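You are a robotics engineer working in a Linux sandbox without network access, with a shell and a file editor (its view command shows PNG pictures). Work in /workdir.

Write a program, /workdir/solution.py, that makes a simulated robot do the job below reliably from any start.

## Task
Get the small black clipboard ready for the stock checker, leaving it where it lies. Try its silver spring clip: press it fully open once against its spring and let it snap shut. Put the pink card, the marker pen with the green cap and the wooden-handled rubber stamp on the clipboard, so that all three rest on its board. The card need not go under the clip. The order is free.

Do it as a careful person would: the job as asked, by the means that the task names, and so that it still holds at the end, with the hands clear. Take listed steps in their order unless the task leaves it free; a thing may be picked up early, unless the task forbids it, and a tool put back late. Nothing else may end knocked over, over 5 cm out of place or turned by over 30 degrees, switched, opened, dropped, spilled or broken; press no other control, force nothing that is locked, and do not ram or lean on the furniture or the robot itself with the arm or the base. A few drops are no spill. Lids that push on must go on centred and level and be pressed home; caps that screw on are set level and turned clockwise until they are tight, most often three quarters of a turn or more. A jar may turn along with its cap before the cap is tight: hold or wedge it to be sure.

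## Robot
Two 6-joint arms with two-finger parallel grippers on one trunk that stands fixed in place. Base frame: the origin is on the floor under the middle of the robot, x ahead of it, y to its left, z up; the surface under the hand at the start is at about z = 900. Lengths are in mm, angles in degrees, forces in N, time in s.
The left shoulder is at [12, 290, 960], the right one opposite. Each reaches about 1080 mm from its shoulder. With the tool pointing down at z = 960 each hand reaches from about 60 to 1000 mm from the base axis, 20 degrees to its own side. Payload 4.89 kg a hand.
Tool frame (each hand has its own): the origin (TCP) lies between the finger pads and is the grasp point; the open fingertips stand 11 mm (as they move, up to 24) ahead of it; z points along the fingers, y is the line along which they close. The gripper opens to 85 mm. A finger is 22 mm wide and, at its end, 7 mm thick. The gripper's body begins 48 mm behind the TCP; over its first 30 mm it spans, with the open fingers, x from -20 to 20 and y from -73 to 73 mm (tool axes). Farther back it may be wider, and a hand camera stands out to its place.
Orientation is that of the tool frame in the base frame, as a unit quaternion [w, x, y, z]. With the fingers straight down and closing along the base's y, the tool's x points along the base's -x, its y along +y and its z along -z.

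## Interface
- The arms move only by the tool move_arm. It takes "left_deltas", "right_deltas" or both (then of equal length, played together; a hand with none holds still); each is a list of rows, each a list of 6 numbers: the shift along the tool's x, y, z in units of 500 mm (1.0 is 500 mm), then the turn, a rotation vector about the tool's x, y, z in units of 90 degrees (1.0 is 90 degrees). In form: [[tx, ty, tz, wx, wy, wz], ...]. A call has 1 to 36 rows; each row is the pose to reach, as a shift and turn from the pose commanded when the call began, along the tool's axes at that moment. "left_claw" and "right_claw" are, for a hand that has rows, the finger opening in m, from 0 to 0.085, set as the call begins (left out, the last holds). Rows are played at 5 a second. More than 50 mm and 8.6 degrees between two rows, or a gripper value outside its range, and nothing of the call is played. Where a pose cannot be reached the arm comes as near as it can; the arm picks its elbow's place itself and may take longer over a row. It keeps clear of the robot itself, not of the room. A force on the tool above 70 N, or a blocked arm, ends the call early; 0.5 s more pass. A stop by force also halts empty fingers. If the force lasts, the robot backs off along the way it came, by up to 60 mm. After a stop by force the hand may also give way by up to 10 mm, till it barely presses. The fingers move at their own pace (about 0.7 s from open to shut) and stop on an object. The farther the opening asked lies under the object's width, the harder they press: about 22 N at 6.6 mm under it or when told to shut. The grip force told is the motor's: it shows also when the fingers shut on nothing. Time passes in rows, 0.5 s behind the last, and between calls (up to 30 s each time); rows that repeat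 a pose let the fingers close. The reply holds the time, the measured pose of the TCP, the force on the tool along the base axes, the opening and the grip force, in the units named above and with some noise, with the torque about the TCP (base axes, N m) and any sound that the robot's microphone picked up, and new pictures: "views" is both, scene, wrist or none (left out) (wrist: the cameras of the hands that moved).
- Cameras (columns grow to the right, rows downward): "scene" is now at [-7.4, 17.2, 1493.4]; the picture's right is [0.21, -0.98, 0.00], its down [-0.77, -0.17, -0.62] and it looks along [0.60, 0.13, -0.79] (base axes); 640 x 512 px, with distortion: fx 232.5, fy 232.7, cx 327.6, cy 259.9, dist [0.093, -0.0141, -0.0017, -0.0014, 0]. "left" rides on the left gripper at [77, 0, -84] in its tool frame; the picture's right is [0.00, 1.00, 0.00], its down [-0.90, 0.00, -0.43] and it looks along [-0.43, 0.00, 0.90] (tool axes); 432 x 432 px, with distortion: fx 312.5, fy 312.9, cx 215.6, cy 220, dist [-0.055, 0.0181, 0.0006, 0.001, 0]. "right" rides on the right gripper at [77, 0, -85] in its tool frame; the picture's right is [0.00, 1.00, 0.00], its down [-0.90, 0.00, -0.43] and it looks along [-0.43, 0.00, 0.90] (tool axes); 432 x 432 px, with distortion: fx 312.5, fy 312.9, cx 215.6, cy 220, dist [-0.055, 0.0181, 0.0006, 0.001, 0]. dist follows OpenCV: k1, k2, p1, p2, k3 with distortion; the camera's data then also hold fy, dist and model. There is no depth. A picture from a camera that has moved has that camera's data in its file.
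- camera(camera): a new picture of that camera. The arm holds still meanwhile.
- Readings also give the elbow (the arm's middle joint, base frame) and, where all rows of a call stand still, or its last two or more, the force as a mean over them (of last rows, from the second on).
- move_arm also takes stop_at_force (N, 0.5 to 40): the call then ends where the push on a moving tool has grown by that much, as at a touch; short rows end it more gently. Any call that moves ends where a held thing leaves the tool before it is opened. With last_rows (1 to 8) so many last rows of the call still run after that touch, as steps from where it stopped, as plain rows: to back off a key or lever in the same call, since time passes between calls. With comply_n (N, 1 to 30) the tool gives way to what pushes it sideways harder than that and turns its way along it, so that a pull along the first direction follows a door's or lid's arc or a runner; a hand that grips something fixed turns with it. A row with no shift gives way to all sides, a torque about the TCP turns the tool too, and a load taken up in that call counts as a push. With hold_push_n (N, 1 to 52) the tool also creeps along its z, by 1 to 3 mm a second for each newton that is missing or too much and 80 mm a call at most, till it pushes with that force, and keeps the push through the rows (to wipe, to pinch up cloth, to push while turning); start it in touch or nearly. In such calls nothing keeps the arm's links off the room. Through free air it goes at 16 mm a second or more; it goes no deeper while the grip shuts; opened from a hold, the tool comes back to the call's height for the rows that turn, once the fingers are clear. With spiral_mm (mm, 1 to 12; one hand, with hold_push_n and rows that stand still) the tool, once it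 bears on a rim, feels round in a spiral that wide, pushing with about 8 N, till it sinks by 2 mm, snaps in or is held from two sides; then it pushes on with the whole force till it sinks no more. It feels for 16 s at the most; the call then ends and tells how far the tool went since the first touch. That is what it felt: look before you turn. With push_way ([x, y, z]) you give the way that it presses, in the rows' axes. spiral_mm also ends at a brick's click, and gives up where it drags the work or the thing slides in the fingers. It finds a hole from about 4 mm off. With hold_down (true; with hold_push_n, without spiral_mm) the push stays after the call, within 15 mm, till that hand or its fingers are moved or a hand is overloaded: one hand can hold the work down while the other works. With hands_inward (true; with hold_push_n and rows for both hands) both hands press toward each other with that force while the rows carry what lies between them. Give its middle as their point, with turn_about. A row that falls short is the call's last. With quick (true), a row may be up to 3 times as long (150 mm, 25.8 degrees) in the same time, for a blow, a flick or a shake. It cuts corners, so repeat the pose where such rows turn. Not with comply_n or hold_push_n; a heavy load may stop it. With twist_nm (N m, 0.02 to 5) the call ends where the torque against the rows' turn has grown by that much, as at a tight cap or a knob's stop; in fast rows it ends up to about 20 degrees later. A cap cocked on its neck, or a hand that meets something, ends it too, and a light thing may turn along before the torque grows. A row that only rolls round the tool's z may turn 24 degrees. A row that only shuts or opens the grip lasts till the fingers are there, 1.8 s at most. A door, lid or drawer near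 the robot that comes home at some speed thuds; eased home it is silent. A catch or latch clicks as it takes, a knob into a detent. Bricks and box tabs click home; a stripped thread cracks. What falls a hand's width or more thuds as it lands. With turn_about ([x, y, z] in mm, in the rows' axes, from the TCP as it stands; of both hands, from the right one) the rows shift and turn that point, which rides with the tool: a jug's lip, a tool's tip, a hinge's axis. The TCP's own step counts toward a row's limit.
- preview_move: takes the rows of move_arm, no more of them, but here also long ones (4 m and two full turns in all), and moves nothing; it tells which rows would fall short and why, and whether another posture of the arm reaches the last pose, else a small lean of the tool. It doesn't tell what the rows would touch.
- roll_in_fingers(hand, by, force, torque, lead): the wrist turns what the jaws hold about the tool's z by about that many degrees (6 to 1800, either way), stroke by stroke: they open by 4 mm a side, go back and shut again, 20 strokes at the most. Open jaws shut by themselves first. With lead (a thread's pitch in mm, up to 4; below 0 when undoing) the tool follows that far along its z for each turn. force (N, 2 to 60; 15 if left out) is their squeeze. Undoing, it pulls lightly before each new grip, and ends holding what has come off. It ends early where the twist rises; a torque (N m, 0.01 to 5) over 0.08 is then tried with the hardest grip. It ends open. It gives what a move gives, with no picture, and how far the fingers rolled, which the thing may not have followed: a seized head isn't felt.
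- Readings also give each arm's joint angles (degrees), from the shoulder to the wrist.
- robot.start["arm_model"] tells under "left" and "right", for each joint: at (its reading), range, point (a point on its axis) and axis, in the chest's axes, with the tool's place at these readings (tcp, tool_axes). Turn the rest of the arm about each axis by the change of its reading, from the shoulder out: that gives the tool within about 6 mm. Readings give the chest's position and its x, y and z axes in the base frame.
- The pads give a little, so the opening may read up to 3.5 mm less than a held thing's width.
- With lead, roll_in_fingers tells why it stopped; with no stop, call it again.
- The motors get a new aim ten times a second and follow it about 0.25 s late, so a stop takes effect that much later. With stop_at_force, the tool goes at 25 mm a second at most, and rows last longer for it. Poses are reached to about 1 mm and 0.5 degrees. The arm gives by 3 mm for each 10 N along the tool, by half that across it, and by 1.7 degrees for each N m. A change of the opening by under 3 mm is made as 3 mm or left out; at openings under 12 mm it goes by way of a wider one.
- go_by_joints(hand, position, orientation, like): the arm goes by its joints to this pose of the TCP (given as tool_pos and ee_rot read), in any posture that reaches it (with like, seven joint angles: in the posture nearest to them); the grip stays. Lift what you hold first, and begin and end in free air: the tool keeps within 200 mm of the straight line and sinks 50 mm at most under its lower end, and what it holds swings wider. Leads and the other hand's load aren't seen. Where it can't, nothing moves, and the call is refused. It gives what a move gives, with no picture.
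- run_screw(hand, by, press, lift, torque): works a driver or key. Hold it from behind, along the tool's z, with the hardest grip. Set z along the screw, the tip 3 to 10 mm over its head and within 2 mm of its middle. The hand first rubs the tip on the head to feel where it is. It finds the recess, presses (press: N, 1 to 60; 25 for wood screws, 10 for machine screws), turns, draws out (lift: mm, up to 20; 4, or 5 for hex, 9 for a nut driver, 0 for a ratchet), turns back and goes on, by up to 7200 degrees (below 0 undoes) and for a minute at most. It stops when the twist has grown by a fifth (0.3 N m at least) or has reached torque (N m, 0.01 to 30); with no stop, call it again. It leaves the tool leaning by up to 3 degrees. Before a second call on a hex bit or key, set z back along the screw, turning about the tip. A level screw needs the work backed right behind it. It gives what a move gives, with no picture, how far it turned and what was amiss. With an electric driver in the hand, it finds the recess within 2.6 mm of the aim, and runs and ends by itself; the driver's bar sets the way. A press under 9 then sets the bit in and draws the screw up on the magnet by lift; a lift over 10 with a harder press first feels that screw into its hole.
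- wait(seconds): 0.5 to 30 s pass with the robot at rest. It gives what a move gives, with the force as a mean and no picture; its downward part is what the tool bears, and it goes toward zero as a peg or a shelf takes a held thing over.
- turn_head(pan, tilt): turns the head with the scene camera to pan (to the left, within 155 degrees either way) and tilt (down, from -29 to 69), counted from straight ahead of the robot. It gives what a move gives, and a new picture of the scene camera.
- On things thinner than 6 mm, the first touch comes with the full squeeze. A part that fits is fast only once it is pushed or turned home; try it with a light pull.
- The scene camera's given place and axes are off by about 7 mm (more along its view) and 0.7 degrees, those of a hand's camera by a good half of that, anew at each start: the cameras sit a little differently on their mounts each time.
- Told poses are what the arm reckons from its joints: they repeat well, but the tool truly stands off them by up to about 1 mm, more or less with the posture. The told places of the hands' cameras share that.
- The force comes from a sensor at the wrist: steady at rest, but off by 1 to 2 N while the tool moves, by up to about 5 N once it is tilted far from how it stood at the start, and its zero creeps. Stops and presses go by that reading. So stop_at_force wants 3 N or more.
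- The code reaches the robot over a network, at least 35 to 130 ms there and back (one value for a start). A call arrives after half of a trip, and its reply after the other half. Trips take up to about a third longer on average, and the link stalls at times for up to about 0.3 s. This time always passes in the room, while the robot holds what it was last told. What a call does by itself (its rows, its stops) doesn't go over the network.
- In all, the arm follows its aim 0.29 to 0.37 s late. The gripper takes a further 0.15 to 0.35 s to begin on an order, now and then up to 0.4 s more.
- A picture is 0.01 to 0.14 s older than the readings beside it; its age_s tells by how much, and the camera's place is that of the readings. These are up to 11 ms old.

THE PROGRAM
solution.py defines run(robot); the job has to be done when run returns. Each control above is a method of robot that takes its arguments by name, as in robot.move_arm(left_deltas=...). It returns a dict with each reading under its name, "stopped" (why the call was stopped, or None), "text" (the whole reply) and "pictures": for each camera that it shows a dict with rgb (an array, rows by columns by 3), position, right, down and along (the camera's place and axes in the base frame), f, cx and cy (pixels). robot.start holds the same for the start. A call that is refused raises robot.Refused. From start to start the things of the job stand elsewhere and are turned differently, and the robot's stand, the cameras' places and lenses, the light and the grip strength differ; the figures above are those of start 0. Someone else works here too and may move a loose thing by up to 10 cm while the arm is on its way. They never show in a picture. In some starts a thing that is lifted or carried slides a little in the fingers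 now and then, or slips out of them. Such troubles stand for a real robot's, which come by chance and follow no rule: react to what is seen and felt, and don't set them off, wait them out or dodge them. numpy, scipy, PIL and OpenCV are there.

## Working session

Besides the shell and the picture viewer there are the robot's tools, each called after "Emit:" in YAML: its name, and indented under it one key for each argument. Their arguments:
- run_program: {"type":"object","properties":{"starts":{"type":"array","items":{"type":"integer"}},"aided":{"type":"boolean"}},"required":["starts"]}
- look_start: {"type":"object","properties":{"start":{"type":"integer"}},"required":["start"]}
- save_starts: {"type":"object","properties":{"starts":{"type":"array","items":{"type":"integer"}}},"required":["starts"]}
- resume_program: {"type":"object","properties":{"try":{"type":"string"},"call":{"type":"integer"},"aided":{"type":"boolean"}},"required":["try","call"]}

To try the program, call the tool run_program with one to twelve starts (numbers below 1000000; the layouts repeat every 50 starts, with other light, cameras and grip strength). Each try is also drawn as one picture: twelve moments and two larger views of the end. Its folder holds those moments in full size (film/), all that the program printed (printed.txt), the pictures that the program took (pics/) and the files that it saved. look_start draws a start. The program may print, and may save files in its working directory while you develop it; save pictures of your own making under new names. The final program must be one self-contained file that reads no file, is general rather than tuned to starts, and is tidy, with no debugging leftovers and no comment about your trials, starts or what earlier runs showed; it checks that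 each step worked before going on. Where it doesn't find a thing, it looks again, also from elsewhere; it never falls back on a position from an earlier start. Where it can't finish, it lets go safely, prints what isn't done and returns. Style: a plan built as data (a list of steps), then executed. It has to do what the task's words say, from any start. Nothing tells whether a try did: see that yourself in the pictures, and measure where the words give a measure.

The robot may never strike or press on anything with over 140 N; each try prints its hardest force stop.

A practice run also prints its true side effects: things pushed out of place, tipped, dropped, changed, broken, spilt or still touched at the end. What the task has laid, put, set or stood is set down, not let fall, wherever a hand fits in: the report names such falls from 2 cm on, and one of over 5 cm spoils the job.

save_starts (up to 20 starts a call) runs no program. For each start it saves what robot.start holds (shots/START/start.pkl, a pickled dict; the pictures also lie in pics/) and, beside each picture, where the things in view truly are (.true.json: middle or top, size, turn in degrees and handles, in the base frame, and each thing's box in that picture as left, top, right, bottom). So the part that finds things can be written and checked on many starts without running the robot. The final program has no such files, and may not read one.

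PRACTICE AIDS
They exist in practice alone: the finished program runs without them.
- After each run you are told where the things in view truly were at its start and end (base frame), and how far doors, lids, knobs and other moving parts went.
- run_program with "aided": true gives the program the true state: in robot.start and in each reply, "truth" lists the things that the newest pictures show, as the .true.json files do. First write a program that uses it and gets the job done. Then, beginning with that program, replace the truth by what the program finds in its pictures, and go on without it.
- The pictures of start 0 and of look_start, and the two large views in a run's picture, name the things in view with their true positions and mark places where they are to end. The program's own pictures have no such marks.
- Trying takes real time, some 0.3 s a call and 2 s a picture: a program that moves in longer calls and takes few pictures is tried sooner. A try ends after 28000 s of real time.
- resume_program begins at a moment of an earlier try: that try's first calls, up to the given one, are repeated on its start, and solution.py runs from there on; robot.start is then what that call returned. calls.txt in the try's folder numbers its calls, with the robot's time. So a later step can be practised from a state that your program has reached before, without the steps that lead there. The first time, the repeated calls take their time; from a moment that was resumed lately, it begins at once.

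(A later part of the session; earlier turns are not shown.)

```bash
cd /workdir && cat src/d_job.py
```

```text
# ---------------------------------------------------------------- what is known of the bench

ALIKE = 0.5                     # the likeness from which a thing counts as seen


class Job:
    """The two arms, where things were last seen, and what is left to do."""

    def __init__(self, robot):
        self.robot, self.palette = robot, Palette()
        self.left, self.right = Arm(robot, "left"), Arm(robot, "right")
        self.edge = None        # a Spot on the bench's front edge, heading into the bench
        self.seen = {}          # thing -> Spot
        self.views = []         # the two pictures in which a thing was last measured
        self.attempt = 0        # how often the present step has been tried before
        self.clip_tried, self.missing = False, [CARD, MARKER, STAMP]

    def nearest(self, point):
        return self.left if point[1] > 0 else self.right

    def take(self, arm):
        """Have the other arm make room for this one."""
        (self.left if arm is self.right else self.right).park()
        return arm

    def in_turn(self, options, patience):
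        """The options, best first; once the step has failed more than `patience` times, the others get their turn."""
        first = max(self.attempt - patience, 0) % len(options)
        return options[first:] + options[:first]

    def survey(self):
        self.left.park()
        self.right.park()
        return View(self.robot.turn_head(pan=0, tilt=42)["pictures"]["scene"], self.palette)

    def on_board(self, spot, margin=0):
        if CLIPBOARD not in self.seen:
            return False
        along, across, _ = self.seen[CLIPBOARD].local(spot.middle)
        return abs(along) < 100 - margin and abs(across) < 55 - margin

    def sightings(self, view, thing, around, radius, least, count=4):
        """Spots on the bench or the board where the view may show the thing, the best first."""
        found = []
        for likeness, spot in view.find(thing, BENCH, around, radius, count):
            if thing is not CLIPBOARD and self.on_board(spot):
                spot = fit([view], thing, replace(spot, z=BOARD_TOP))
                likeness = view.likeness(thing, spot)
            if likeness > least and -15 < self.edge.local(spot.middle)[0] < 680:
                found.append((likeness, spot))
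        return [spot for _, spot in sorted(found, key=lambda entry: -entry[0])]

    def places_to_look(self, thing):
        """Where it was last seen, then what the head makes out, then all over the bench."""
        if thing in self.seen:
            yield self.seen[thing].middle
        middle = np.array([self.edge.x + 320, 0, BENCH])
        for spot in self.sightings(self.survey(), thing, middle, 620, 0.3, 12)[:4]:
            yield spot.middle
        for y, depth in product((400, 150, -100, -350), (110, 330, 520)):
            yield np.array([self.edge.x + depth, y, BENCH])

    def look_for(self, thing, point, arm=None):
        """Measure a thing that lies near the point, in two hand pictures from different sides."""
        if arm is None or abs(point[1] - arm.base[1]) > 680:
            arm = self.nearest(point)
        self.take(arm)
        side = -25 if self.attempt % 2 else 25
        for _ in range(3):
            yaw = 0 if thing is CLIPBOARD else np.clip(arm.outward(point), -30, 30)
            try:
                first = arm.look_at(point, yaw + side)
                found = self.sightings(first, thing, point, 220, ALIKE - 0.1)
                if not found:
                    break
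                point, aimed = found[0].middle, apart(found[0].middle, point) < 60
                if aimed:
                    self.views = [first, arm.look_at(point, yaw - side, lean=15)]
                    spot = self.measure(thing, found[0])
                    if spot:
                        return spot
                    side = -side
            except OutOfSight:
                break
        return None

    def measure(self, thing, guess):
        """The spot on which the last two views agree, if there is one; it may lie on top of something low."""
        def likeness(shape, place):
            return min(view.likeness(shape, place) for view in self.views)

        spot, bar = fit(self.views, thing, guess), ALIKE - 0.1 if thing is FALLEN_STAMP else ALIKE
        if thing not in (CARD, CLIPBOARD):
            free = fit(self.views, thing, spot, free_height=True)
            spot = free if 7 < free.z - spot.z < 40 else spot
        if thing in RIVAL:
            for place in self.sightings(self.views[0], RIVAL[thing], spot.middle, 60, ALIKE - 0.1)[:2]:
                bar = max(bar, likeness(RIVAL[thing], fit(self.views, RIVAL[thing], place)))
        if likeness(thing, spot) < bar:
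            return None
        self.seen[thing] = spot
        return spot

    def locate(self, thing, arm=None):
        for point in self.places_to_look(thing):
            spot = self.look_for(thing, point, arm)
            if spot:
                return spot
        self.seen.pop(thing, None)
        raise Trouble(f"the {thing.name} is nowhere to be seen")

    def confirm(self, arm, thing, spot, tolerance):
        """One more picture from where the hand is now: the thing must still be at its spot."""
        view = arm.picture()
        now = fit([view], thing, spot)
        if apart(now.middle, spot.middle) > tolerance or view.likeness(thing, now, np.mean) < ALIKE - 0.15:
            raise Trouble(f"the {thing.name} is no longer where it was")
        return replace(now, yaw=spot.yaw + wrap(now.yaw - spot.yaw, thing.period))

    def free_spot(self, arm, wish, room, stray):
        """The point within `stray` mm of `wish` that best combines being near with `room` mm of bare bench."""
        view = self.take(arm).look_at(wish, arm.outward(wish) / 2, distance=380)
        points = grid(wish, 240, 4, BENCH)
        bare = np.maximum(view.sample("bench", points), view.sample("pink", points))
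        bare = (cv2.medianBlur(bare, 5) > 0.4) & (self.edge.local(points)[..., 0] > 0)
        space = 4 * cv2.distanceTransform(np.pad(bare, 1).astype(np.uint8), cv2.DIST_L2, 5)[1:-1, 1:-1]
        distance = np.linalg.norm(points - wish, axis=-1)
        merit = np.where(distance < stray, 10 * np.minimum(space, room) - distance, -np.inf)
        best = np.unravel_index(np.argmax(merit), merit.shape)
        if space[best] < 0.55 * room:
            raise Trouble("there is no free place on the bench")
        return points[best]

    def let_go(self):
        """After trouble: set down what is held, open the fingers and get both hands clear."""
        self.left.reading = self.right.reading = self.robot.wait(seconds=0.5)
        for arm in (self.left, self.right):
            if arm.holding:
                with suppress(Trouble, self.robot.Refused):
                    arm.shift((BENCH - arm.position[2]) * Z, pace=3, touch=4)
            with suppress(Trouble, self.robot.Refused):
                if 0.5 < arm.gap < 36 and arm.read("grasp_force") > 5:
                    arm.grip(arm.gap + 12)
                arm.holding = False
                if arm.lies_level:
                    arm.shift(-45 * heading(bearing(arm.axes[:, 2])), pace=10)
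            with suppress(Trouble, self.robot.Refused):
                stand_wrist_up(self) if arm.lies_level else arm.rise()


# ---------------------------------------------------------------- getting one's bearings

def front_edge(view, guess, span):
    """The straight line near the guess where lit bench gives way to the dark below it."""
    depths = np.arange(-span - 10, span + 70, 1.0)
    strip = np.stack(np.meshgrid(depths, np.arange(-150, 151, 6.0), [0.0], indexing="ij"), axis=-1)[:, :, 0]
    lines = []
    for yaw in np.arange(-10, 10.1, 0.5):
        points = guess.moved(yaw=yaw).place(strip)
        light, bench, seen = (view.sample(layer, points) for layer in ("light", "bench", "seen"))
        step = np.clip(light[8:] - light[:-8], -0.5, 1) * (seen[8:] * seen[:-8] > 0.99)
        behind = np.array([bench[row + 8:row + 68].mean() for row in range(len(step) - 60)])
        merit = step.mean(axis=1)[:len(behind)] * behind
        row = np.argmax(cv2.blur(merit, (1, 5)))
        lines.append((merit[row], guess.moved(yaw=yaw).moved(depths[row + 4])))
    merit, line = max(lines, key=lambda entry: entry[0])
    if merit < 0.1:
        raise Trouble("the bench's edge is not to be seen")
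    return line


def find_edge(job):
    """Roughly with the head's camera, then closely with the right hand's."""
    rough = front_edge(job.survey(), Spot(450.0, 60.0 * job.attempt - 150, BENCH), 200)
    view = job.right.look_at(rough.place([80, 0, 0]), 0, lean=-10, distance=300)
    job.edge = front_edge(view, rough, 70)
    job.left.look_limit = job.right.look_limit = job.edge.x + 410


def learn_camera(job, side, thing):
    """Work out how a hand camera really sits, from pictures of one thing taken from many sides."""
    arm = getattr(job, side)
    spot = job.locate(thing, arm)
    views, outward = list(job.views), np.clip(arm.outward(spot.middle), -20, 20)
    for swing, lean, aside, distance in ((-80, -10, 0, 260), (-45, 20, 80, 260), (0, 0, 0, 400),
                                         (45, 20, -80, 260), (80, -10, 0, 260)):
        aim = spot.middle + aside * heading(outward + swing + 90)
        views.append(job.take(arm).look_at(aim, outward + swing, lean, distance))
    ends = np.array([[-40, 0, thing.blob[0][2]], [40, 0, thing.blob[0][2]]])
    fits = [(view, fit([view], thing, spot, free_height=thing is CARD)) for view in views]
    marks = [(view.shot, view.project(here.place(ends))) for view, here in fits if view.likeness(thing, here) > ALIKE]
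    if len(marks) < 6:
        raise Trouble(f"the {thing.name} is missing from some pictures")

    def misses(values):
        points = spot.moved(values[6], values[7], 0, values[8]).place(ends)
        pixels = [Camera(shot, values[:6]).project(points) - mark for shot, mark in marks]
        return np.r_[np.ravel(pixels) / 0.5, values[:6] / [3, 3, 7, 0.3, 0.3, 0.3]]

    result = least_squares(misses, np.zeros(9))
    if np.abs(result.fun[:-6]).max() > 12:
        raise Trouble(f"the pictures of the {thing.name} do not agree")
    arm.mount = result.x[:6]


def locate_board(job):
    board = job.locate(CLIPBOARD, job.right)
    if abs(board.yaw) > 60:
        raise Trouble("the board's open end does not face the robot")
    return board


# ---------------------------------------------------------------- the clip

def try_clip(job):
    """Push the clip's lever down to its stop with the shut fingers, then whip them away."""
    board = locate_board(job)
    arm, axes = job.take(job.right), attitude(board.yaw, 10)

    def fingers_at(height):
        return board.place([92, 0, height]) - axes @ [11, 0, fingertip(0)], axes

    arm.travel(*fingers_at(42), gap=0)
    touched = arm.move(fingers_at(20), pace=2, touch=3)
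    top = arm.position[2]
    if not touched or not fingers_at(23)[0][2] < top < fingers_at(37)[0][2]:
        raise Trouble("the clip's lever is not where it was seen")
    arm.press(16)
    for _ in range(8):
        before = arm.position[2]
        arm.press(3)
        push, at_stop = arm.read("wrist_force")[2], before - arm.position[2] < 0.4
        if at_stop and push > 22 or push > 45:
            break
    stroke = top - arm.position[2]
    arm.play([(arm.position - 120 * axes[:, 2], axes)] * 3, quick=True)
    if not (at_stop and 5 < stroke < 15):
        raise Trouble("the clip did not open fully")
    job.clip_tried = True


# ---------------------------------------------------------------- the card

OVERHANG = 40.0                 # how far the card is drawn out over the bench's edge
CARD_SLOT = (-56.0, -18.0)      # the card's middle on the board
PINCH_Y, PINCH_YAW = -140.0, 4.0                # here the level right hand passes clear of the trunk
TURNOVER = np.array([400.0, -200.0, 1120.0])    # here it has room to change its posture


def rubbing_path(start, end, yaw, swing):
    """Poses from start to end. A card turns only while it slides, so small loops lengthen the way as needed."""
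    radius, way = 11, abs(swing) * 4
    loops = np.ceil(way / (2 * np.pi * radius)) if way > apart(start, end) + 10 else 0
    return [(start + share * (end - start) + radius * (X - heading(360 * loops * share)), attitude(yaw + share * swing))
            for share in np.linspace(0, 1, int(18 * loops) + 2)[1:]]


def slide_card(job, card, goal, gap, twist=0, ahead=0):
    """Press two fingertips on the card, `ahead` of its middle and twisted against it, and draw it to the goal."""
    arm, axes = job.take(job.right), attitude(card.yaw + twist)
    touch = card.place([ahead, 0, CARD_THICKNESS + fingertip(gap)])
    arm.travel(touch + 45 * Z, axes, gap=gap)
    job.confirm(arm, CARD, card, 5)
    if not arm.move((touch + 12 * Z, axes), pace=5, touch=3) and not arm.move((touch - 15 * Z, axes), pace=2, touch=3):
        raise Trouble("the fingers did not meet the card")
    if arm.position[2] > touch[2] + 14:
        raise Trouble("the fingers met something above the card")
    arm.press(7)
    job.seen[CARD] = goal
    end = at_height(goal.place([ahead, 0, 0]), arm.position[2])
    arm.move(*rubbing_path(arm.position, end, card.yaw + twist, goal.yaw - card.yaw), pace=4.5, spin=2)
    arm.shift(30 * Z, pace=8)


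def draw_card_out(job, card):
    """Bring the card to the bench's edge in front of the board, end on and partly over the edge."""
    edge = job.edge
    wish = edge.place([80, PINCH_Y - edge.y, 0])
    ready = Spot(*job.free_spot(job.right, wish, 76, 25), PINCH_YAW)
    goal = ready.moved(CARD_LENGTH / 2 - OVERHANG - edge.local(ready.middle)[0])
    for _ in range(6):
        card = replace(card, yaw=goal.yaw + wrap(card.yaw - goal.yaw, 180))
        deep, aside, _ = goal.local(card.middle)
        askew = card.yaw - goal.yaw
        if -5 < deep < 10 and abs(aside) < 20 and abs(askew) < 5:
            return card
        if deep > 5 and abs(aside) < 25 and abs(askew) < deep / 5.5:
            slide_card(job, card, goal, 45, ahead=22)                   # by the part that stays on the bench
        else:
            slide_card(job, card, ready, 85, twist=-90 if askew > -15 else 90)      # with the best purchase
        card = job.locate(CARD, job.right)
    raise Trouble("the card would not come to the bench's edge")


def stand_wrist_up(job):
    """From the level posture back to the usual one."""
    arm = job.right
    arm.move((at_height(arm.position, BENCH + 150), arm.axes), (TURNOVER, attitude(0, 90, 90)), pace=30)
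    arm.change_posture(TURNOVER + 50 * X, attitude(0), arm.model["at"])


def pinch_card(job, card):
    """Take the overhanging end by its faces, with the hand level."""
    arm, axes = job.right, attitude(card.yaw, 90, 90)
    end = card.place([-CARD_LENGTH / 2, 0, CARD_THICKNESS / 2 + 0.5])
    before = end - 45 * axes[:, 2]
    arm.travel(TURNOVER + 50 * X, attitude(0), gap=24)
< truncated lines 308-359 >
...), behind(slot, 0, low), pace=5, spin=2, hold_push_n=4)
    job.seen[CARD] = slot
    arm.move(behind(slot, 12, low + 4), pace=6)


def lay_card(job):
    slot = locate_board(job).moved(*CARD_SLOT, BOARD_TOP - BENCH)

    def lies_short(card):
        """With one end on the board, about in line with the slot but short of it."""
        return (slot.local(card.middle)[0] < -8 and abs(wrap(card.yaw - slot.yaw, 180)) < 35
                and any(job.on_board(card.moved(end), margin=5) for end in (-CARD_LENGTH / 2, CARD_LENGTH / 2)))

    card = job.locate(CARD, job.right)
    if not job.on_board(card) and not lies_short(card):
        pinch_card(job, draw_card_out(job, card))
        ease_card_down(job, slot)
        stand_wrist_up(job)
        card = job.locate(CARD, job.right)
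    if lies_short(card):
        push_card_on(job, card, slot)
        card = job.locate(CARD, job.right)
    if not job.on_board(card, margin=20):
        raise Trouble("the card is not well on the board")


# ---------------------------------------------------------------- the marker and the stamp

LANE = 110.0                    # things are carried across the bench this far behind its edge
RELAY = {MARKER: 60.0, STAMP: -95.0}    # where they change hands: so far left of the board's open end
MARKER_END = 47.0               # over the board the marker is held this far from its middle


@dataclass(frozen=True, eq=False)
class Hold:
    """A way to hold a thing, in the thing's own axes."""
    point: np.ndarray
    yaw: float
    lean: float
    width: float

    def pose(self, spot):
        return spot.place(self.point), attitude(spot.yaw + self.yaw, self.lean)

    def hover(self, spot):
        position, axes = self.pose(spot)
        return position - 60 * axes[:, 2], axes

    def workable(self, arm, *spots):
        return all(arm.can_reach(self.hover(spot), self.pose(spot), self.pose(spot.moved(up=40))) for spot in spots)

    def clutter(self, view, spot):
        """The share of the room for the fingers, on both sides of the thing, that is not bare bench."""
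        sides = np.array([0, 3, 6, 9, 12, 20, 28, 36]) + self.width / 2 + 8
        beside = box((-12, -6, 0, 6, 12), np.r_[-sides, sides], [0]) @ turn(Z, self.yaw).T
        return 1 - np.mean(view.sample("bench", spot.place(beside + at_height(self.point, 0))[None]))


def stamp_hold(yaw, lean):
    """By the knob, which lies well within the pads."""
    return Hold(KNOB_HEIGHT * Z - 3 * attitude(yaw, lean)[:, 2], yaw, lean, KNOB_WIDTH)


def marker_hold(job, marker, ahead):
    """Across the marker, `ahead` of its middle as the hand faces, the fingertips just clear of what is below."""
    yaw = 0 if abs(marker.yaw) < 125 else -180 * np.sign(marker.yaw)
    point = ahead * heading(yaw)
    juts_out = job.on_board(marker, margin=-50) and not job.on_board(marker.moved(*point), margin=-28)
    below = BENCH - marker.z if juts_out else 0
    return Hold(point + (below + 3.2 + fingertip(MARKER_WIDTH)) * Z, yaw, 0, MARKER_WIDTH)


def pick(job, arm, thing, spot, hold):
    """Take a thing, checking from just above it and again with the fingers round it that it is still there."""
    job.take(arm).travel(*hold.hover(spot), gap=hold.width + 20)
    spot = job.confirm(arm, thing, spot, 15)
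    if arm.move(hold.hover(spot), hold.pose(spot), pace=5, touch=5):
        if np.linalg.norm(arm.position - hold.pose(spot)[0]) > 7:
            raise Trouble(f"the fingers met something on the way to the {thing.name}")
        arm.shift(3 * Z)
    job.confirm(arm, thing, spot, 8)
    arm.grip(0)
    if abs(arm.gap - hold.width) > 5:
        raise Trouble(f"the fingers did not get the {thing.name}")
    arm.holding = True
    return spot


def carry(job, arm, thing, hold, route, clearance):
    """Take the held thing along the route, `clearance` above the bench, and set it down by feel at its end."""
    start, goal = route[0], route[-1]
    height = max(BENCH + clearance, start.z + 14)
    position, axes = hold.pose(goal)
    try:
        arm.move(hold.pose(replace(start, z=height)), pace=8)
        arm.move(*(hold.pose(replace(spot, z=height)) for spot in route[1:]), pace=22, spin=5)
        if not arm.move((position - 10 * Z, axes), pace=2, touch=5):
            raise Trouble(f"the {thing.name} did not come to rest")
    finally:
        job.seen[thing] = Spot(*at_height(arm.position, goal.z), goal.yaw)
    arm.grip(arm.gap + 12)
    job.seen[thing] = goal
    arm.shift(40 * Z, pace=8)
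    arm.rise()


def front_of_board(job):
    """How far along the bench's edge the board's open end lies."""
    return job.edge.local(job.seen[CLIPBOARD].place([-100, 0, 0]))[1]


def clear_of_board(job, spot):
    """Tall things flank the board, so a spot at it is left and reached by this one, straight in front of it."""
    if not job.on_board(spot, margin=-85):
        return spot
    board = job.seen[CLIPBOARD]
    return Spot(*board.place([-185, board.local(spot.middle)[1], 0]), spot.yaw)


def way_to_lane(job, arm, start):
    """How far along the edge to join the lane, so that the way there leads over the barest bench."""
    depth, across, _ = job.edge.local(clear_of_board(job, start).middle)
    if depth < LANE + 110:
        return across
    view = arm.look_at(job.edge.place([(depth + LANE) / 2, across, 0]), 0, distance=380)

    def clutter(aside):
        strip = box(np.linspace(LANE + 80, depth - 25, 30), np.arange(-48, 49, 4), [0])
        strip[:, 1] += across + aside * (depth - strip[:, 0]) / (depth - LANE)
        return 1 - np.mean(view.sample("bench", job.edge.place(strip)[None])) + abs(aside) / 2000

    return across + min(range(-100, 151, 25), key=clutter)


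def lane_route(job, start, joining, end):
    """From start to end by the lane along the front of the bench, where the thing is also turned."""
    first, last = clear_of_board(job, start), clear_of_board(job, end)
    if apart(first.middle, last.middle) < 150:
        return [start, first, replace(first, yaw=(start.yaw + end.yaw) / 2), last, end]
    leaving = job.edge.local(last.middle)[1]
    lane = [Spot(*job.edge.place([LANE, joining + share * (leaving - joining), 0]),
                 start.yaw + share * (end.yaw - start.yaw)) for share in (0, 0.45, 0.9)]
    return [start, first, *lane, last, end]


def move_to_relay(job, thing, spot):
    """Set a thing down on bare bench in front of the clipboard, where the right hand can take it freely."""
    arm, above = job.left if spot.y > -150 else job.right, job.views[0]
    if thing is STAMP:
        holds = [stamp_hold(arm.outward(spot.middle) - spot.yaw, lean) for lean in range(0, 60, 5)]
    else:
        holds = [marker_hold(job, spot, ahead) for ahead in (0, 20, -20, 52, -52)]
        holds = job.in_turn(sorted(holds, key=lambda hold: hold.clutter(above, spot) + abs(hold.point[0]) / 300), 2)
    point = job.free_spot(arm, job.edge.place([100, front_of_board(job) + RELAY[thing], 0]), 80, 60)
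    joining = way_to_lane(job, arm, spot)
    for hold in holds:
        goal = Spot(*point, arm.outward(point) - hold.yaw)
        if hold.workable(arm, spot, goal):
            spot = pick(job, arm, thing, spot, hold)
            carry(job, arm, thing, hold, lane_route(job, spot, joining, goal), 36)
            return locate_upright(job, thing, job.right)
    raise Trouble(f"the {thing.name} is out of reach")


def knob_hold(knob, yaw, lean):
    """The knob between the very fingertips, which leaves room to lean far."""
    return Hold(knob - 14 * attitude(yaw, lean)[:, 2], yaw, lean, KNOB_WIDTH)


def lay_at_edge(job, fallen):
    """Bring the fallen stamp to the bench's edge, knob inwards, where a leaning hand has room."""
    arm, across = job.nearest(fallen.middle), job.edge.local(fallen.middle)[1]
    point = job.free_spot(arm, job.edge.place([30, across, 0]), 70, 200)
    laid = Spot(*point, job.nearest(point).outward(point))
    astray = wrap(fallen.yaw - laid.yaw)
    for skew, lean in product(job.in_turn([0, 25, -25], 1), (0, -20, 20, -40, 40)):
        hold = knob_hold(FALLEN_KNOB, skew - astray / 7, lean)
        if hold.workable(arm, fallen, laid):
            fallen = pick(job, arm, FALLEN_STAMP, replace(fallen, yaw=laid.yaw + astray), hold)
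            job.seen[STAMP] = laid
            carry(job, arm, FALLEN_STAMP, hold, lane_route(job, fallen, across, laid), 30)
            return laid
    raise Trouble("the fallen stamp is out of reach")


def stand_up(job, fallen):
    """Take the fallen stamp by its knob with the hand leaning one way, and set it down leaning the other."""
    lying, standing = knob_hold(FALLEN_KNOB, 0, -32), knob_hold(KNOB_HEIGHT * Z, -90, 58)
    laid = lay_at_edge(job, fallen)
    arm = job.nearest(laid.middle)
    laid = pick(job, arm, FALLEN_STAMP, laid, lying)
    arm.move(lying.pose(laid.moved(up=30)), pace=8)
    carry(job, arm, STAMP, standing, [laid.moved(yaw=90)] * 2, 25)


def locate_upright(job, thing, arm=None):
    """Where the thing rests; if trouble has left the stamp lying on its side, it is stood up first."""
    for point in job.places_to_look(thing):
        spot = job.look_for(thing, point, arm)
        if spot:
            return spot
        fallen = thing is STAMP and job.look_for(FALLEN_STAMP, point, arm)
        if fallen:
            stand_up(job, fallen)
            return job.locate(STAMP)
    raise Trouble(f"the {thing.name} is nowhere to be seen")


def bring_over(job, thing):
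    """The left hand cannot reach the board: it brings a thing that lies on its side over to the right hand."""
    spot = locate_upright(job, thing)
    if job.edge.local(spot.middle)[1] > front_of_board(job) + RELAY[thing] + 70 and not job.on_board(spot):
        return move_to_relay(job, thing, spot)
    return spot


def card_corner(job):
    """How far the card reaches along the board and to its left, or will once it lies there."""
    board = job.seen[CLIPBOARD]
    card = job.seen[CARD] if CARD in job.seen and job.on_board(job.seen[CARD]) else board.moved(*CARD_SLOT)
    return board.local(card.place(CARD.parts[0][1])).max(axis=0)[:2]


def stamp_room(job):
    """From where to where along the board the stamp may stand: between card and clip, else wholly on the card."""
    far = card_corner(job)[0]
    return (max(far + 1, 0), JAW_EDGE) if JAW_EDGE - far > 31 else (far - 50, far - 2)


def slot_for(job, thing):
    """The thing's place on the board: the marker's is beside the card, the stamp's crosswise beyond it."""
    if thing is MARKER:
        return job.seen[CLIPBOARD].moved(-27, np.clip(card_corner(job)[1] + 12, 31, 37), BOARD_TOP - BENCH)
    return job.seen[CLIPBOARD].moved(np.mean(stamp_room(job)), -18, BOARD_TOP - BENCH, 90)


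def well_placed(job, thing, spot):
    """In its slot; once that has been tried for three times, anywhere well on the board will do."""
    slot = slot_for(job, thing)
    along, across, _ = np.abs(slot.local(spot.middle))
    if thing is MARKER:
        in_slot = along < 12 and across < 4.5 and abs(wrap(spot.yaw - slot.yaw, 180)) < 5
    else:
        foot, (near, far) = job.seen[CLIPBOARD].local(spot.place(STAMP_PARTS[0]))[:, 0], stamp_room(job)
        in_slot = along < 10 and near < foot.min() and foot.max() < far
    return in_slot or job.attempt >= 3 and job.on_board(spot, margin=12)


def board_hold(job, thing, spot):
    """The hold in which the thing can go into its slot with the hand clear of all around, and that slot."""
    slot = slot_for(job, thing)
    if thing is STAMP:
        return stamp_hold(0, 0), replace(slot, yaw=spot.yaw + wrap(slot.yaw - spot.yaw, 180))
    hold = marker_hold(job, spot, MARKER_END)
    return hold, replace(slot, yaw=slot.yaw - hold.yaw)


def put_on_board(job, thing):
    arm, spot = job.right, bring_over(job, thing)
    if well_placed(job, thing, spot):
        return
    hold, goal = board_hold(job, thing, spot)
    cramped = thing is MARKER and hold.clutter(job.views[0], spot) > 0.3
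    nearly_there = job.on_board(spot) and job.seen[CLIPBOARD].local(spot.middle)[0] > -45
    if not nearly_there and (cramped or not hold.workable(arm, spot)):
        spot = move_to_relay(job, thing, spot)
    board = locate_board(job)
    hold, goal = board_hold(job, thing, spot)
    if not hold.workable(arm, spot, goal):
        raise Trouble(f"the {thing.name}'s place is out of reach")
    spot = pick(job, arm, thing, spot, hold)
    route = [spot, goal]
    if board.local(spot.middle)[0] < -130:
        route = lane_route(job, spot, job.edge.local(spot.middle)[1], goal)
    carry(job, arm, thing, hold, route, 38 if thing is MARKER else 30)
    if not well_placed(job, thing, locate_upright(job, thing, arm)):
        raise Trouble(f"the {thing.name} is not in its place on the board")


def check_board(job):
    """See that all three rest on the board, and put back any that does not."""
    def rests_on_board(thing):
        spot = job.measure(thing, job.seen[thing]) if thing in job.seen else None
        return spot is not None and job.on_board(spot, margin=8)

    locate_board(job)
    job.missing = [thing for thing in (CARD, MARKER, STAMP) if not rests_on_board(thing)]
    for thing in list(job.missing):
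        lay_card(job) if thing is CARD else put_on_board(job, thing)
        job.missing.remove(thing)


# ---------------------------------------------------------------- the plan

@dataclass(frozen=True)
class Step:
    name: str
    action: object
    arguments: tuple = ()
    tries: int = 6
    vital: bool = False         # no later step can do without it


PLAN = [
    Step("find the bench's edge", find_edge, tries=3, vital=True),
    Step("learn the left camera", learn_camera, ("left", MARKER), tries=3),
    Step("learn the right camera", learn_camera, ("right", CARD), tries=3),
    Step("find the clipboard", locate_board, tries=2, vital=True),
    Step("try the clip", try_clip, tries=3),
    Step("lay the card on the board", lay_card),
    Step("bring the stamp over", bring_over, (STAMP,)),
    Step("put the marker on the board", put_on_board, (MARKER,)),
    Step("put the stamp on the board", put_on_board, (STAMP,)),
    Step("check the board", check_board, tries=3),
]


def perform(job, step):
    for job.attempt in range(step.tries):
        try:
            step.action(job, *step.arguments)
            return True
        except (Trouble, job.robot.Refused) as trouble:
            print(f"{step.name}: {trouble}")
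            job.let_go()
    return False


def run(robot):
    job = Job(robot)
    for step in PLAN:
        if not perform(job, step) and step.vital:
            break
    for arm in (job.left, job.right):
        with suppress(Trouble, robot.Refused):
            arm.park()
    undone = [f"the {thing.name} is not on the board" for thing in job.missing]
    undone += [] if job.clip_tried else ["the clip has not been tried"]
    print("Not done: " + "; ".join(undone) if undone else "The clipboard is ready.")
```

```bash
cd /workdir && sed -n 300,365p src/d_job.py; cat src/c_arm.py
```

```text
def pinch_card(job, card):
    """Take the overhanging end by its faces, with the hand level."""
    arm, axes = job.right, attitude(card.yaw, 90, 90)
    end = card.place([-CARD_LENGTH / 2, 0, CARD_THICKNESS / 2 + 0.5])
    before = end - 45 * axes[:, 2]
    arm.travel(TURNOVER + 50 * X, attitude(0), gap=24)
    arm.change_posture(TURNOVER, attitude(0, 90, 90), WRIST_ON_TOP)
    arm.move((at_height(before, BENCH + 150), axes), (before, axes), pace=25)
    if arm.move((end, axes), pace=4, touch=6):
        raise Trouble("the fingers met something before the card")
    arm.grip(0)
    if not 1 < arm.gap < 5:
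        raise Trouble("the card is not between the fingers")
    arm.holding = True
    arm.move((end + 12 * Z, axes), pace=5)


def ease_card_down(job, slot):
    """Set the card's far end on the board, then lower the near end on the under finger and draw that away."""
    arm, gap = job.right, 18

    def tilted(pitch):
        return attitude(slot.yaw, 90 - pitch, 90)

    def far_end_at(along, height):
        return slot.place([CARD_LENGTH / 2 + along, 0, height]) - CARD_LENGTH * tilted(22)[:, 2], tilted(22)

    def under_tip_at(along, height, pitch):
        tip = slot.place([along - CARD_LENGTH / 2, 0, height])
        return tip - tilted(pitch) @ [0, -gap / 2, fingertip(gap)], tilted(pitch)

    over_bench = at_height(arm.position + 75 * arm.axes[:, 2], far_end_at(0, 10)[0][2])
    try:
        arm.move((over_bench, attitude(bearing(arm.axes[:, 2]), 68, 90)), far_end_at(-125, 10), far_end_at(0, 10),
                 pace=15, spin=4)
    finally:
        job.seen[CARD] = Spot(*at_height(arm.position + 55 * arm.axes[:, 2], BENCH), slot.yaw)
    arm.move(far_end_at(0, 1.8), pace=3, touch=5)
    arm.grip(gap)
    arm.move(under_tip_at(19.5, 23, 30), under_tip_at(11.5, 12, 38), under_tip_at(5.5, 5, 46),
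             under_tip_at(-2.5, 2, 48), under_tip_at(-20, 2, 48), pace=3, spin=2.5)
    arm.move(under_tip_at(-45, 40, 48), pace=15)


def push_card_on(job, card, slot):
    """Shove a card that lies only partly on the board into its slot, both fingertips against its near end."""
    arm, gap = job.take(job.right), 36
    card = replace(card, yaw=slot.yaw + wrap(card.yaw - slot.yaw, 180))
    low = BENCH + fingertip(gap)

    def behind(spot, room, z):
        return at_height(spot.place([-CARD_LENGTH / 2 - 11 - room, 0, 0]), z), attitude(spot.yaw)

    arm.travel(*behind(card, 12, low + 30), gap=gap)
    if not arm.move(behind(card, 12, low - 10), pace=2, touch=3) or arm.position[2] > low + 5:
        raise Trouble("the fingers found no bare bench behind the card")
    low = arm.position[2]
    arm.move(behind(card, 0, low), behind(slot, 0, low), pace=5, spin=2, hold_push_n=4)
    job.seen[CARD] = slot
    arm.move(behind(slot, 12, low + 4), pace=6)


def lay_card(job):
    slot = locate_board(job).moved(*CARD_SLOT, BOARD_TOP - BENCH)
# ---------------------------------------------------------------- the arms

CAMERA_AT = np.array([77.0, 0.0, -84.5])        # a hand camera's place in tool axes
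SIGHT_LINE = turn(Y, -17) @ Z                   # its line of sight that passes well clear of the fingers
CLEAR_HEIGHT = BENCH + 165                      # the TCP travels no lower between tasks
JOINTS = [0, 1, 3, 4, 5, 6]                     # the readings that belong to real joints
WRIST_ON_TOP = [45, 0, 0, 130, 40, -135, -90]   # posture in which the right hand can lie level, low down


class Arm:
    """One arm with its gripper and camera. A pose is a pair: TCP position, tool axes."""

    def __init__(self, robot, side):
        self.robot, self.side, self.reading = robot, side, robot.start
        self.model = robot.start["arm_model"][side]
        self.chest = np.array(robot.start["chest position"])
        self.base = self.chest + self.model["point"][0]
        self.parking = np.array([400.0, 1.15 * self.base[1], 1160.0])
        self.mount, self.palette = np.zeros(6), Palette()
        self.look_limit = np.inf                # the greatest x at which the hand takes pictures
        self.holding = False

    def read(self, name):
        return self.reading[f"{self.side}_{name}"]

    @property
    def position(self):
        return np.array(self.read("tool_pos"), float)

    @property
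    def axes(self):
        w, x, y, z = self.read("ee_rot")
        return Rotation.from_quat([x, y, z, w]).as_matrix()

    @property
    def gap(self):
        return self.read("finger_gap")

    @property
    def lies_level(self):
        """Whether the wrist is turned over, as in WRIST_ON_TOP."""
        return self.read("joint angles")[5] < 0

    def outward(self, point):
        return bearing(point - self.base)

    def can_reach(self, *poses):
        """Whether the arm, in its usual posture, gets to these poses with some room to spare."""
        start, limits = np.array(self.model["at"], float), np.array(self.model["range"], float)[JOINTS]
        points, ways = self.chest + self.model["point"], np.array(self.model["axis"])

        def miss(angles, position, axes):
            place, frame = self.chest + self.model["tcp"], np.array(self.model["tool_axes"]).T
            for joint, angle in zip(JOINTS[::-1], angles[::-1]):
                swing = turn(ways[joint], angle - start[joint])
                place, frame = points[joint] + swing @ (place - points[joint]), swing @ frame
            return np.r_[place - position, 200 * (frame - axes).ravel()]

        spare = np.array([3, 3, 18, 3, 3, 3])
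        bounds = (limits[:, 0] + spare, limits[:, 1] - 3)
        seed = np.clip(start[JOINTS], bounds[0] + 1, bounds[1] - 1)
        return all(least_squares(miss, seed, bounds=bounds, args=pose, max_nfev=30).cost < 1 for pose in poses)

    def play(self, poses, gap=None, **options):
        """One call of move_arm, a row for each pose; gives the reason if it was stopped."""
        position, axes = self.position, self.axes
        options[f"{self.side}_deltas"] = [
            np.r_[(p - position) @ axes / 500, Rotation.from_matrix(axes.T @ a).as_rotvec(degrees=True) / 90].tolist()
            for p, a in poses]
        if gap is not None:
            options[f"{self.side}_claw"] = gap / 1000
        self.reading = self.robot.move_arm(**options)
        return self.reading["stopped"]

    def rows(self, poses, pace, spin):
        rows, position, axes = [], self.position, self.axes
        for goal, goal_axes in poses:
            swing = Rotation.from_matrix(axes.T @ goal_axes).as_rotvec(degrees=True)
            count = int(max(np.linalg.norm(goal - position) / pace, np.linalg.norm(swing) / spin)) + 1
            rows += [(position + (goal - position) * share, axes @ turn(swing, share))
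                     for share in np.arange(1, count + 1) / count]
            position, axes = goal, goal_axes
        return rows + rows[-1:]

    def move(self, *poses, pace=40, spin=7, gap=None, touch=None, **options):
        """Go through the poses at `pace` mm a row. With `touch` (N), tell whether a touch ended the move."""
        rows = self.rows(poses, pace, spin)
        if touch:
            options["stop_at_force"] = touch
        for first in range(0, len(rows), 36):
            batch = rows[first:first + 36]
            stopped = self.play(batch, gap, **options)
            if stopped and touch and "as much as was asked" in stopped:
                return True
            if stopped and "left the tool" in stopped and not self.holding:
                return self.move(poses[-1], pace=pace, spin=spin, touch=touch, **options)
            if self.holding and (self.gap < 1 or stopped and "left the tool" in stopped):
                self.holding = False
                raise Trouble("it slipped out of the fingers")
            if stopped:
                raise Trouble(f"the {self.side} arm was {stopped}")
            if np.linalg.norm(self.position - batch[-1][0]) > 10:
                raise Trouble(f"the {self.side} arm fell short")
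        return False

    def shift(self, offset, **options):
        return self.move((self.position + offset, self.axes), **options)

    def press(self, depth):
        """Aim this much lower; against something firm the arm's give turns that into a steady push."""
        stopped = self.play([(self.position - depth * Z, self.axes)] * 3)
        if stopped:
            raise Trouble(f"the {self.side} arm was {stopped}")

    def grip(self, gap):
        self.holding = False
        self.play([(self.position, self.axes)] * 6, gap)

    def rise(self):
        if self.position[2] < CLEAR_HEIGHT - 5:
            top = at_height(self.position, CLEAR_HEIGHT)
            inwards = -heading(self.outward(top))
            backs = [back for back in (0, 20, 40) if self.can_reach((top + back * inwards, self.axes))] + [60]
            self.move((top + backs[0] * inwards, self.axes), pace=25)

    def travel(self, position, axes, gap=None):
        """Go to a pose over everything on the bench, never turning the long way round."""
        self.rise()
        over = at_height(position, max(position[2], CLEAR_HEIGHT))
        poses = [(over, axes)]
        if np.dot(self.axes[:, 1], axes[:, 1]) < -0.5:
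            poses.insert(0, ((self.position + over) / 2, attitude(0, 20)))
        self.move(*poses, gap=gap)
        if position[2] < CLEAR_HEIGHT - 1 and self.move((position, axes), pace=10, touch=8):
            raise Trouble(f"the {self.side} hand met something on its way down")

    def park(self):
        if np.linalg.norm(self.position - self.parking) > 20:
            self.travel(self.parking, attitude(0), gap=85)

    def change_posture(self, position, axes, like):
        x, y, z, w = Rotation.from_matrix(axes).as_quat().tolist()
        self.reading = self.robot.go_by_joints(hand=self.side, position=position.tolist(),
                                               orientation=[w, x, y, z], like=list(like))
        if np.linalg.norm(self.position - position) > 12:
            raise Trouble(f"the {self.side} arm did not change its posture")

    def picture(self):
        hidden = [part @ self.axes.T + self.position for part in gripper_parts(self.gap)]
        return View(self.robot.camera(camera=self.side)["pictures"][self.side], self.palette, self.mount, hidden)

    def look_at(self, point, yaw, lean=-5, distance=260):
        """Picture of a point from the bearing yaw, with the tool leaned further if it must be to get there."""
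        outward = self.outward(point)
        for more, swing in product(range(0, 60, 10), (yaw, (yaw + outward) / 2)):
            axes = attitude(swing, lean + more)
            sight = axes @ SIGHT_LINE
            touching = point - axes @ CAMERA_AT
            pose = touching - sight * max(distance, (CLEAR_HEIGHT - touching[2]) / -sight[2]), axes
            if pose[0][0] < self.look_limit and self.can_reach(pose):
                self.travel(*pose, gap=85)
                return self.picture()
        raise OutOfSight(f"the {self.side} hand cannot look there")
```

```bash
cd /workdir && cat src/a_geometry.py src/b_vision.py; ls runs | tail -30
```

```text
"""Get the clipboard ready: try its clip, then lay the card, the marker and the stamp on its board.

Lengths are in mm, angles in degrees and forces in N, all in the robot's base frame.
The job is the list PLAN at the end of this file; run() works through it.
"""
from contextlib import suppress
from dataclasses import dataclass, replace
from itertools import product

import cv2
import numpy as np
from scipy.optimize import least_squares
from scipy.spatial.transform import Rotation

BENCH = 900.0                   # height of the bench top
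BOARD_TOP = BENCH + 12.0        # height of the clipboard's board
X, Y, Z = np.eye(3)


class Trouble(Exception):
    """A step did not go as it should; it may be tried again after a new look."""


class OutOfSight(Trouble):
    """A hand cannot bring its camera to bear on a point."""


# ---------------------------------------------------------------- geometry

def turn(axis, degrees):
    return Rotation.from_rotvec(np.asarray(axis, float) * np.radians(degrees)).as_matrix()


def wrap(degrees, period=360):
    return (degrees + period / 2) % period - period / 2


def heading(degrees):
    return turn(Z, degrees) @ X


def bearing(vector):
    return np.degrees(np.arctan2(vector[1], vector[0]))


def at_height(point, z):
    return np.array([point[0], point[1], z], float)


def apart(a, b):
    """Level distance between two points."""
    return np.hypot(a[0] - b[0], a[1] - b[1])


def attitude(yaw, lean=0, roll=0):
    """Tool axes: fingers down, leaned towards the bearing yaw, then rolled about themselves."""
    return turn(Z, yaw) @ turn(Y, 180 - lean) @ turn(Z, roll)


def fingertip(gap):
    """How far the fingertips stand ahead of the TCP at this opening."""
    return np.sqrt(57.5 ** 2 - (gap / 2 - 5.6) ** 2) - 33.2


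@dataclass(frozen=True)
class Spot:
    """Where a thing rests: the middle of its footprint and the bearing of its long side."""
    x: float
    y: float
    z: float
    yaw: float = 0.0

    @property
    def middle(self):
        return np.array([self.x, self.y, self.z])

    def place(self, points):
        return np.asarray(points, float) @ turn(Z, self.yaw).T + self.middle

    def local(self, points):
        return (np.asarray(points, float) - self.middle) @ turn(Z, self.yaw)

    def moved(self, along=0, across=0, up=0, yaw=0):
        return Spot(*self.place([along, across, up]), self.yaw + yaw)


def box(xs, ys, zs):
    return np.array(list(product(xs, ys, zs)), float)


def lathe(profile):
    """Points on a body turned about z, from its (radius, height) profile."""
    return np.array([radius * heading(a) + height * Z for radius, height in profile for a in range(0, 360, 20)])


# ---------------------------------------------------------------- the things

@dataclass(frozen=True, eq=False)
class Thing:
    """A thing as convex parts, each with the colour layer that it shows in."""
    name: str
    parts: tuple
    period: int                 # the turn after which it looks the same
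    blob: tuple                 # a point amid the first part's colour, and the radius of that patch


def marker_part(radius, start, end):
    return lathe([(radius, start), (radius, end)]) @ turn(Y, 90).T + 8.7 * Z


CARD_LENGTH, CARD_WIDTH, CARD_THICKNESS = 127.0, 76.0, 2.0
KNOB_HEIGHT, KNOB_WIDTH, MARKER_WIDTH = 61.0, 31.0, 16.5
FALLEN_KNOB = np.array([23.0, 0.0, 17.5])       # the knob's middle when the stamp lies on its side
JAW_EDGE = 48.0                 # from the board's middle to the clip's jaw
STAMP_PARTS = (np.vstack([box((-30.3, 30.3), (-13.8, 13.8), (3, 15.5)), box((-27, 27), (-10.5, 10.5), (0, 19.3))]),
               lathe([(7.5, 19), (8.5, 35)]),
               lathe([(8.5, 35), (12, 45.5), (14.5, 54), (15.7, 61), (12.3, 68), (5.5, 73), (0, 76)]))

CARD = Thing("card", (("pink", box((-63.5, 63.5), (-38, 38), (0, 2))),), 180, (2 * Z, 35))
MARKER = Thing("marker", (("green", marker_part(9, -70, -25)), ("white", marker_part(8.3, -25, 70))),
               360, (-47.5 * X + 9 * Z, 9))
STAMP = Thing("stamp", tuple(("stamp", part) for part in STAMP_PARTS), 180, (15 * Z, 18))
FALLEN_STAMP = Thing("fallen stamp", tuple(("fallen", part[:, [2, 0, 1]] + [-38, 0, 14.5]) for part in STAMP_PARTS),
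                     360, (20 * X + 16 * Z, 14))
CLIPBOARD = Thing("clipboard", (("board", box((-99.5, 99.5), (-54.5, 54.5), (2, 11))),
                                ("board", np.vstack([box([78], (-20, 20), [23]), box([99], (-20, 20), [31])]))),
                  360, (12 * Z, 50))
RIVAL = {STAMP: FALLEN_STAMP, FALLEN_STAMP: STAMP}      # shapes that may be taken for each other


# ---------------------------------------------------------------- seeing

def ramp(values, zero, one):
    return np.clip((values - zero) / (one - zero), 0, 1)


class Palette:
    """Tells materials apart in one camera's pictures, by their colour against the bench's wood."""

    def __init__(self):
        self.share, self.hue, self.light = -1.0, None, None

    def against_wood(self, rgb):
        """Brightness and two hues of each pixel, less the wood's as the picture with the most wood showed them."""
        smooth = cv2.GaussianBlur(rgb.astype(np.float32), (0, 0), 1.0) + 4
        red, green, blue = np.moveaxis(np.log(smooth), 2, 0)
        light, yellow, glaring = np.log(smooth.mean(axis=2)), green - blue, smooth[..., 0] > 250
        ruddy = red - green - 0.5 * yellow

        def matching(hue):
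            return (np.abs(yellow - hue[0]) < 0.08) & (np.abs(ruddy - hue[1]) < 0.02)

        wood = (yellow > 0.17) & (yellow < 0.8) & (np.abs(ruddy) < 0.2)
        wood = wood if (wood & ~glaring).any() else ~wood
        bright = min(np.percentile(light[wood], 70), np.percentile(light[wood & ~glaring], 90))
        wood &= (light >= bright) & ~glaring
        hue = np.median(yellow[wood]), np.median(ruddy[wood])
        share = np.mean(matching(hue) & ~glaring)
        if share > self.share:
            self.share, self.hue, self.light = share, hue, np.median(light[wood])
        wood = matching(self.hue) | glaring & (yellow > 0.17)
        level = np.percentile(light[wood], 80) if wood.mean() > 0.1 else self.light
        ruddy = ruddy - self.hue[1]
        return light - level, yellow - self.hue[0], np.where(glaring, np.maximum(ruddy, 0), ruddy)

    def layers(self, rgb):
        """How much each pixel looks like each material, from 0 to 1."""
        light, yellow, ruddy = self.against_wood(rgb)
        woody = ramp(yellow, -0.26, -0.14) * ramp(yellow, 0.34, 0.24)
        grey = ramp(yellow, -0.1, -0.28) * ramp(np.abs(ruddy - 0.03), 0.25, 0.15)
        white = grey * ramp(light, -1.0, -0.55)
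        pink = ramp(ruddy, 0.1, 0.3) * ramp(yellow, -0.18, -0.42)
        green = ramp(ruddy, -0.15, -0.65)
        dark = ramp(light, -0.45, -0.85) * ramp(yellow, -0.02, -0.25) * ramp(np.abs(ruddy), 0.35, 0.2)
        brown = woody * ramp(ruddy + 0.03 * light, 0.025, 0.068) * ramp(ruddy, 0.3, 0.2) * ramp(light, -1.6, -1.2)
        rubber = ramp(ruddy, 0.15, 0.3) * ramp(yellow, -0.4, -0.25) * ramp(light, -0.4, -0.65)
        return {"light": light, "grey": grey, "white": white, "dark": dark, "pink": pink, "green": green,
                "bench": woody * ramp(ruddy, 0.08, 0.04) * ramp(ruddy, -0.2, -0.12) * ramp(light, -1.2, -0.9),
                "stamp": np.maximum(brown, 0.4 * white),                                # it has a white label
                "fallen": np.max([brown, rubber, 0.5 * white], axis=0),                 # its rubber face shows
                "board": np.maximum(dark, 0.5 * np.max([pink, green, grey, brown], axis=0))}    # it may be loaded


def gripper_parts(gap):
    """Rough convex parts of the gripper in tool axes."""
    half, tip = gap / 2, fingertip(gap)
    finger = box((-13, 13), (half - 2, half + 13), (tip - 40, tip + 2))
    links = np.vstack([box((-16, 16), (half - 2, half + 34), [tip - 36]), box((-22, 22), (8, 75), [-56])])
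    palm = box((-24, 24), (-40, 40), (-56, -47))
    return [finger, links, finger * [1, -1, 1], links * [1, -1, 1], palm]


class Camera:
    """The geometry of one picture; mount is the camera's shift and turn from its told place."""

    def __init__(self, shot, mount=np.zeros(6)):
        told = np.column_stack([shot["right"], shot["down"], shot["along"]])
        self.origin = np.asarray(shot["position"]) + told @ mount[:3]
        self.axes = told @ Rotation.from_rotvec(mount[3:], degrees=True).as_matrix()
        self.focal = np.array([shot["f"], shot.get("fy", shot["f"])])
        self.centre = np.array([shot["cx"], shot["cy"]])
        self.distortion = shot.get("dist", np.zeros(5))

    def project(self, points):
        local = (points - self.origin) @ self.axes
        depth = np.maximum(local[..., 2], 1.0)
        x, y = np.clip(local[..., 0] / depth, -1.7, 1.7), np.clip(local[..., 1] / depth, -1.7, 1.7)
        k1, k2, p1, p2, k3 = self.distortion
        r2 = np.minimum(x * x + y * y, 3.0)
        gain = 1 + r2 * (k1 + r2 * (k2 + r2 * k3))
        return self.centre + self.focal * np.stack([x * gain + 2 * p1 * x * y + p2 * (r2 + 2 * x * x),
                                                    y * gain + 2 * p2 * x * y + p1 * (r2 + 2 * y * y)], axis=-1)


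def paint(canvas, pixels, value):
    hull = cv2.convexHull(np.round(pixels * 16).astype(np.int32))
    cv2.fillConvexPoly(canvas, hull, value, cv2.LINE_AA, 4)


class View(Camera):
    """One picture, with the means to find things in it."""

    def __init__(self, shot, palette, mount=np.zeros(6), hidden=()):
        super().__init__(shot, mount)
        self.shot = shot
        self.layers = palette.layers(shot["rgb"])
        seen = np.full(shot["rgb"].shape[:2], 255, np.uint8)
        for part in hidden:
            paint(seen, self.project(part), 0)
        self.layers["seen"] = (seen == 255).astype(np.float32)

    def sample(self, layer, points):
        """A layer's values at a grid of points; zero where they are out of sight."""
        image = (self.layers[layer] * self.layers["seen"]).astype(np.float32)
        return cv2.remap(image, self.project(points).astype(np.float32), None, cv2.INTER_LINEAR)

    def outline(self, thing, spot, margin=0):
        """The window that the thing would fill, and the share of each pixel in each of its layers."""
        parts = [(layer, self.project(spot.place(points))) for layer, points in thing.parts]
        pixels = np.vstack([part for _, part in parts])
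        size = self.layers["seen"].shape[::-1]
        low = np.clip(pixels.min(axis=0) - margin - 2, 0, np.subtract(size, 1)).astype(int)
        high = np.clip(pixels.max(axis=0) + margin + 3, low + 1, size).astype(int)
        shares = {layer: np.zeros((high - low)[::-1], np.uint8) for layer, _ in parts}
        for (layer, part), (name, share) in product(parts, shares.items()):
            paint(share, part - low, 255 if name == layer else 0)
        window = np.s_[low[1]:high[1], low[0]:high[0]]
        return window, {name: share * self.layers["seen"][window] / 255 for name, share in shares.items()}

    def support(self, thing, spot):
        """Pixels that speak for the thing being there, less those that speak against it."""
        window, shares = self.outline(thing, spot)
        return sum(np.sum(share * (2 * self.layers[name][window] - 1)) for name, share in shares.items())

    def likeness(self, thing, spot, combine=min):
        """From 0 to 1: how well the thing's colours, by default the worst of them, fill its outline and stop at it."""
        points = spot.place(np.vstack([points for _, points in thing.parts]))
        if np.mean(self.sample("seen", points[None])) < 0.45:
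            return 0.0
        rim = int(np.clip(7 * self.focal[0] / np.linalg.norm(spot.middle - self.origin), 2, 12))
        window, shares = self.outline(thing, spot, 2 * rim)
        whole = (sum(shares.values()) > 0.3).astype(np.uint8)
        around = cv2.dilate(whole, np.ones((2 * rim + 3,) * 2, np.uint8)) - cv2.dilate(whole, np.ones((3, 3), np.uint8))

        def mean(name, weights):
            return float(np.sum(self.layers[name][window] * weights) / (np.sum(weights) + 1e-6))

        around = around * self.layers["seen"][window]
        if thing is CLIPBOARD:
            signs = (1.4 * (mean("dark", whole) + mean("pink", whole)), 2.5 * mean("bench", around),
                     self.clip_likeness(spot))
            return min(signs) - mean("dark", around) - mean("bench", whole)
        return combine([mean(name, share) for name, share in shares.items()]) - mean(thing.parts[0][0], around)

    def clip_likeness(self, board):
        """How far the clip's place, where nothing hides it, is grey and brighter than the board beside it."""
        clip = board.place(box(range(54, 75, 4), range(-25, 26, 5), [18]))[None]
        beside = board.place(box(range(60, 91, 5), (-46, -42, 42, 46), [12]))[None]
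        grey = self.sample("grey", clip)
        contrast = ramp(self.sample("light", clip) - np.percentile(self.sample("light", beside), 30), 0.2, 0.8)
        return float(np.sum(contrast * grey) / max(np.sum(grey), 0.3 * grey.size))

    def blobs(self, thing, level, around, radius, count):
        """Points near `around` where a patch of the thing's main colour stands out."""
        anchor, size = thing.blob
        step = max(size / 5, 2.5)
        points = grid(around, radius + 2 * size, step, level + anchor[2])
        layer = thing.parts[0][0]
        colour = self.sample("dark" if layer == "board" else layer, points)
        strength = (cv2.GaussianBlur(colour, (0, 0), 0.6 * size / step)
                    - cv2.GaussianBlur(colour, (0, 0), 1.8 * size / step))
        peaks = (strength == cv2.dilate(strength, np.ones((11, 11), np.uint8))) & (strength > 0.1)
        peaks &= np.linalg.norm(points[..., :2] - around[:2], axis=-1) < radius + np.hypot(*anchor[:2])
        return points[peaks][np.argsort(-strength[peaks])][:count]

    def find(self, thing, level, around, radius, count=4):
        """(likeness, spot) of what may be the thing resting at this level, the best first."""
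        found = []
        for point in self.blobs(thing, level, around, radius, count):
            guesses = [Spot(*point, yaw).moved(*-thing.blob[0]) for yaw in range(0, thing.period, 12)]
            spot = fit([self], thing, max(guesses, key=lambda guess: self.support(thing, guess)))
            if thing is CLIPBOARD:
                spot = fit([self], thing, max(spot, spot.moved(yaw=180), key=self.clip_likeness))
            found.append((self.likeness(thing, spot), spot))
        return sorted(found, key=lambda entry: -entry[0])


def grid(around, radius, step, z):
    """Level square of points: x grows with the row, y with the column."""
    span = np.arange(-radius, radius + step, step)
    xs, ys = np.meshgrid(around[0] + span, around[1] + span, indexing="ij")
    return np.stack([xs, ys, np.full_like(xs, z)], axis=-1)


def fit(views, thing, spot, free_height=False):
    """Shift and turn the thing, in ever finer steps, until its outline suits the views best."""
    def support(candidate):
        return sum(view.support(thing, candidate) for view in views)

    ways = [(1, 0, 0, 0), (0, 1, 0, 0), (0, 0, 0, 1), (0, 0.8, 0, 1), (0, -0.8, 0, 1)]
    if free_height:
        sight = spot.local(np.mean([view.origin for view in views], axis=0))
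        ways.append((*sight / sight[2], 0))
    best = support(spot)
    for step in (8, 4, 2, 1, 0.5, 0.25):
        for _ in range(12):
            before = best
            for way, sign in product(ways, (step, -step)):
                candidate = spot.moved(*np.multiply(way, sign))
                value = support(candidate)
                if value > best:
                    best, spot = value, candidate
            if best == before:
                break
    return replace(spot, yaw=wrap(spot.yaw, thing.period))


029_start26
029_start5
029_start7
029_start76
029_start78
029_start9
030_start5
031_start5
032_start5
033_start13
033_start18
033_start5
033_start7
034_start13
034_start18
034_start5
034_start7
035_start13
035_start18
035_start5
035_start7
035_start9
036_start20
036_start22
036_start24
036_start55
036_start57
036_start59
036_start63
036_start68
```

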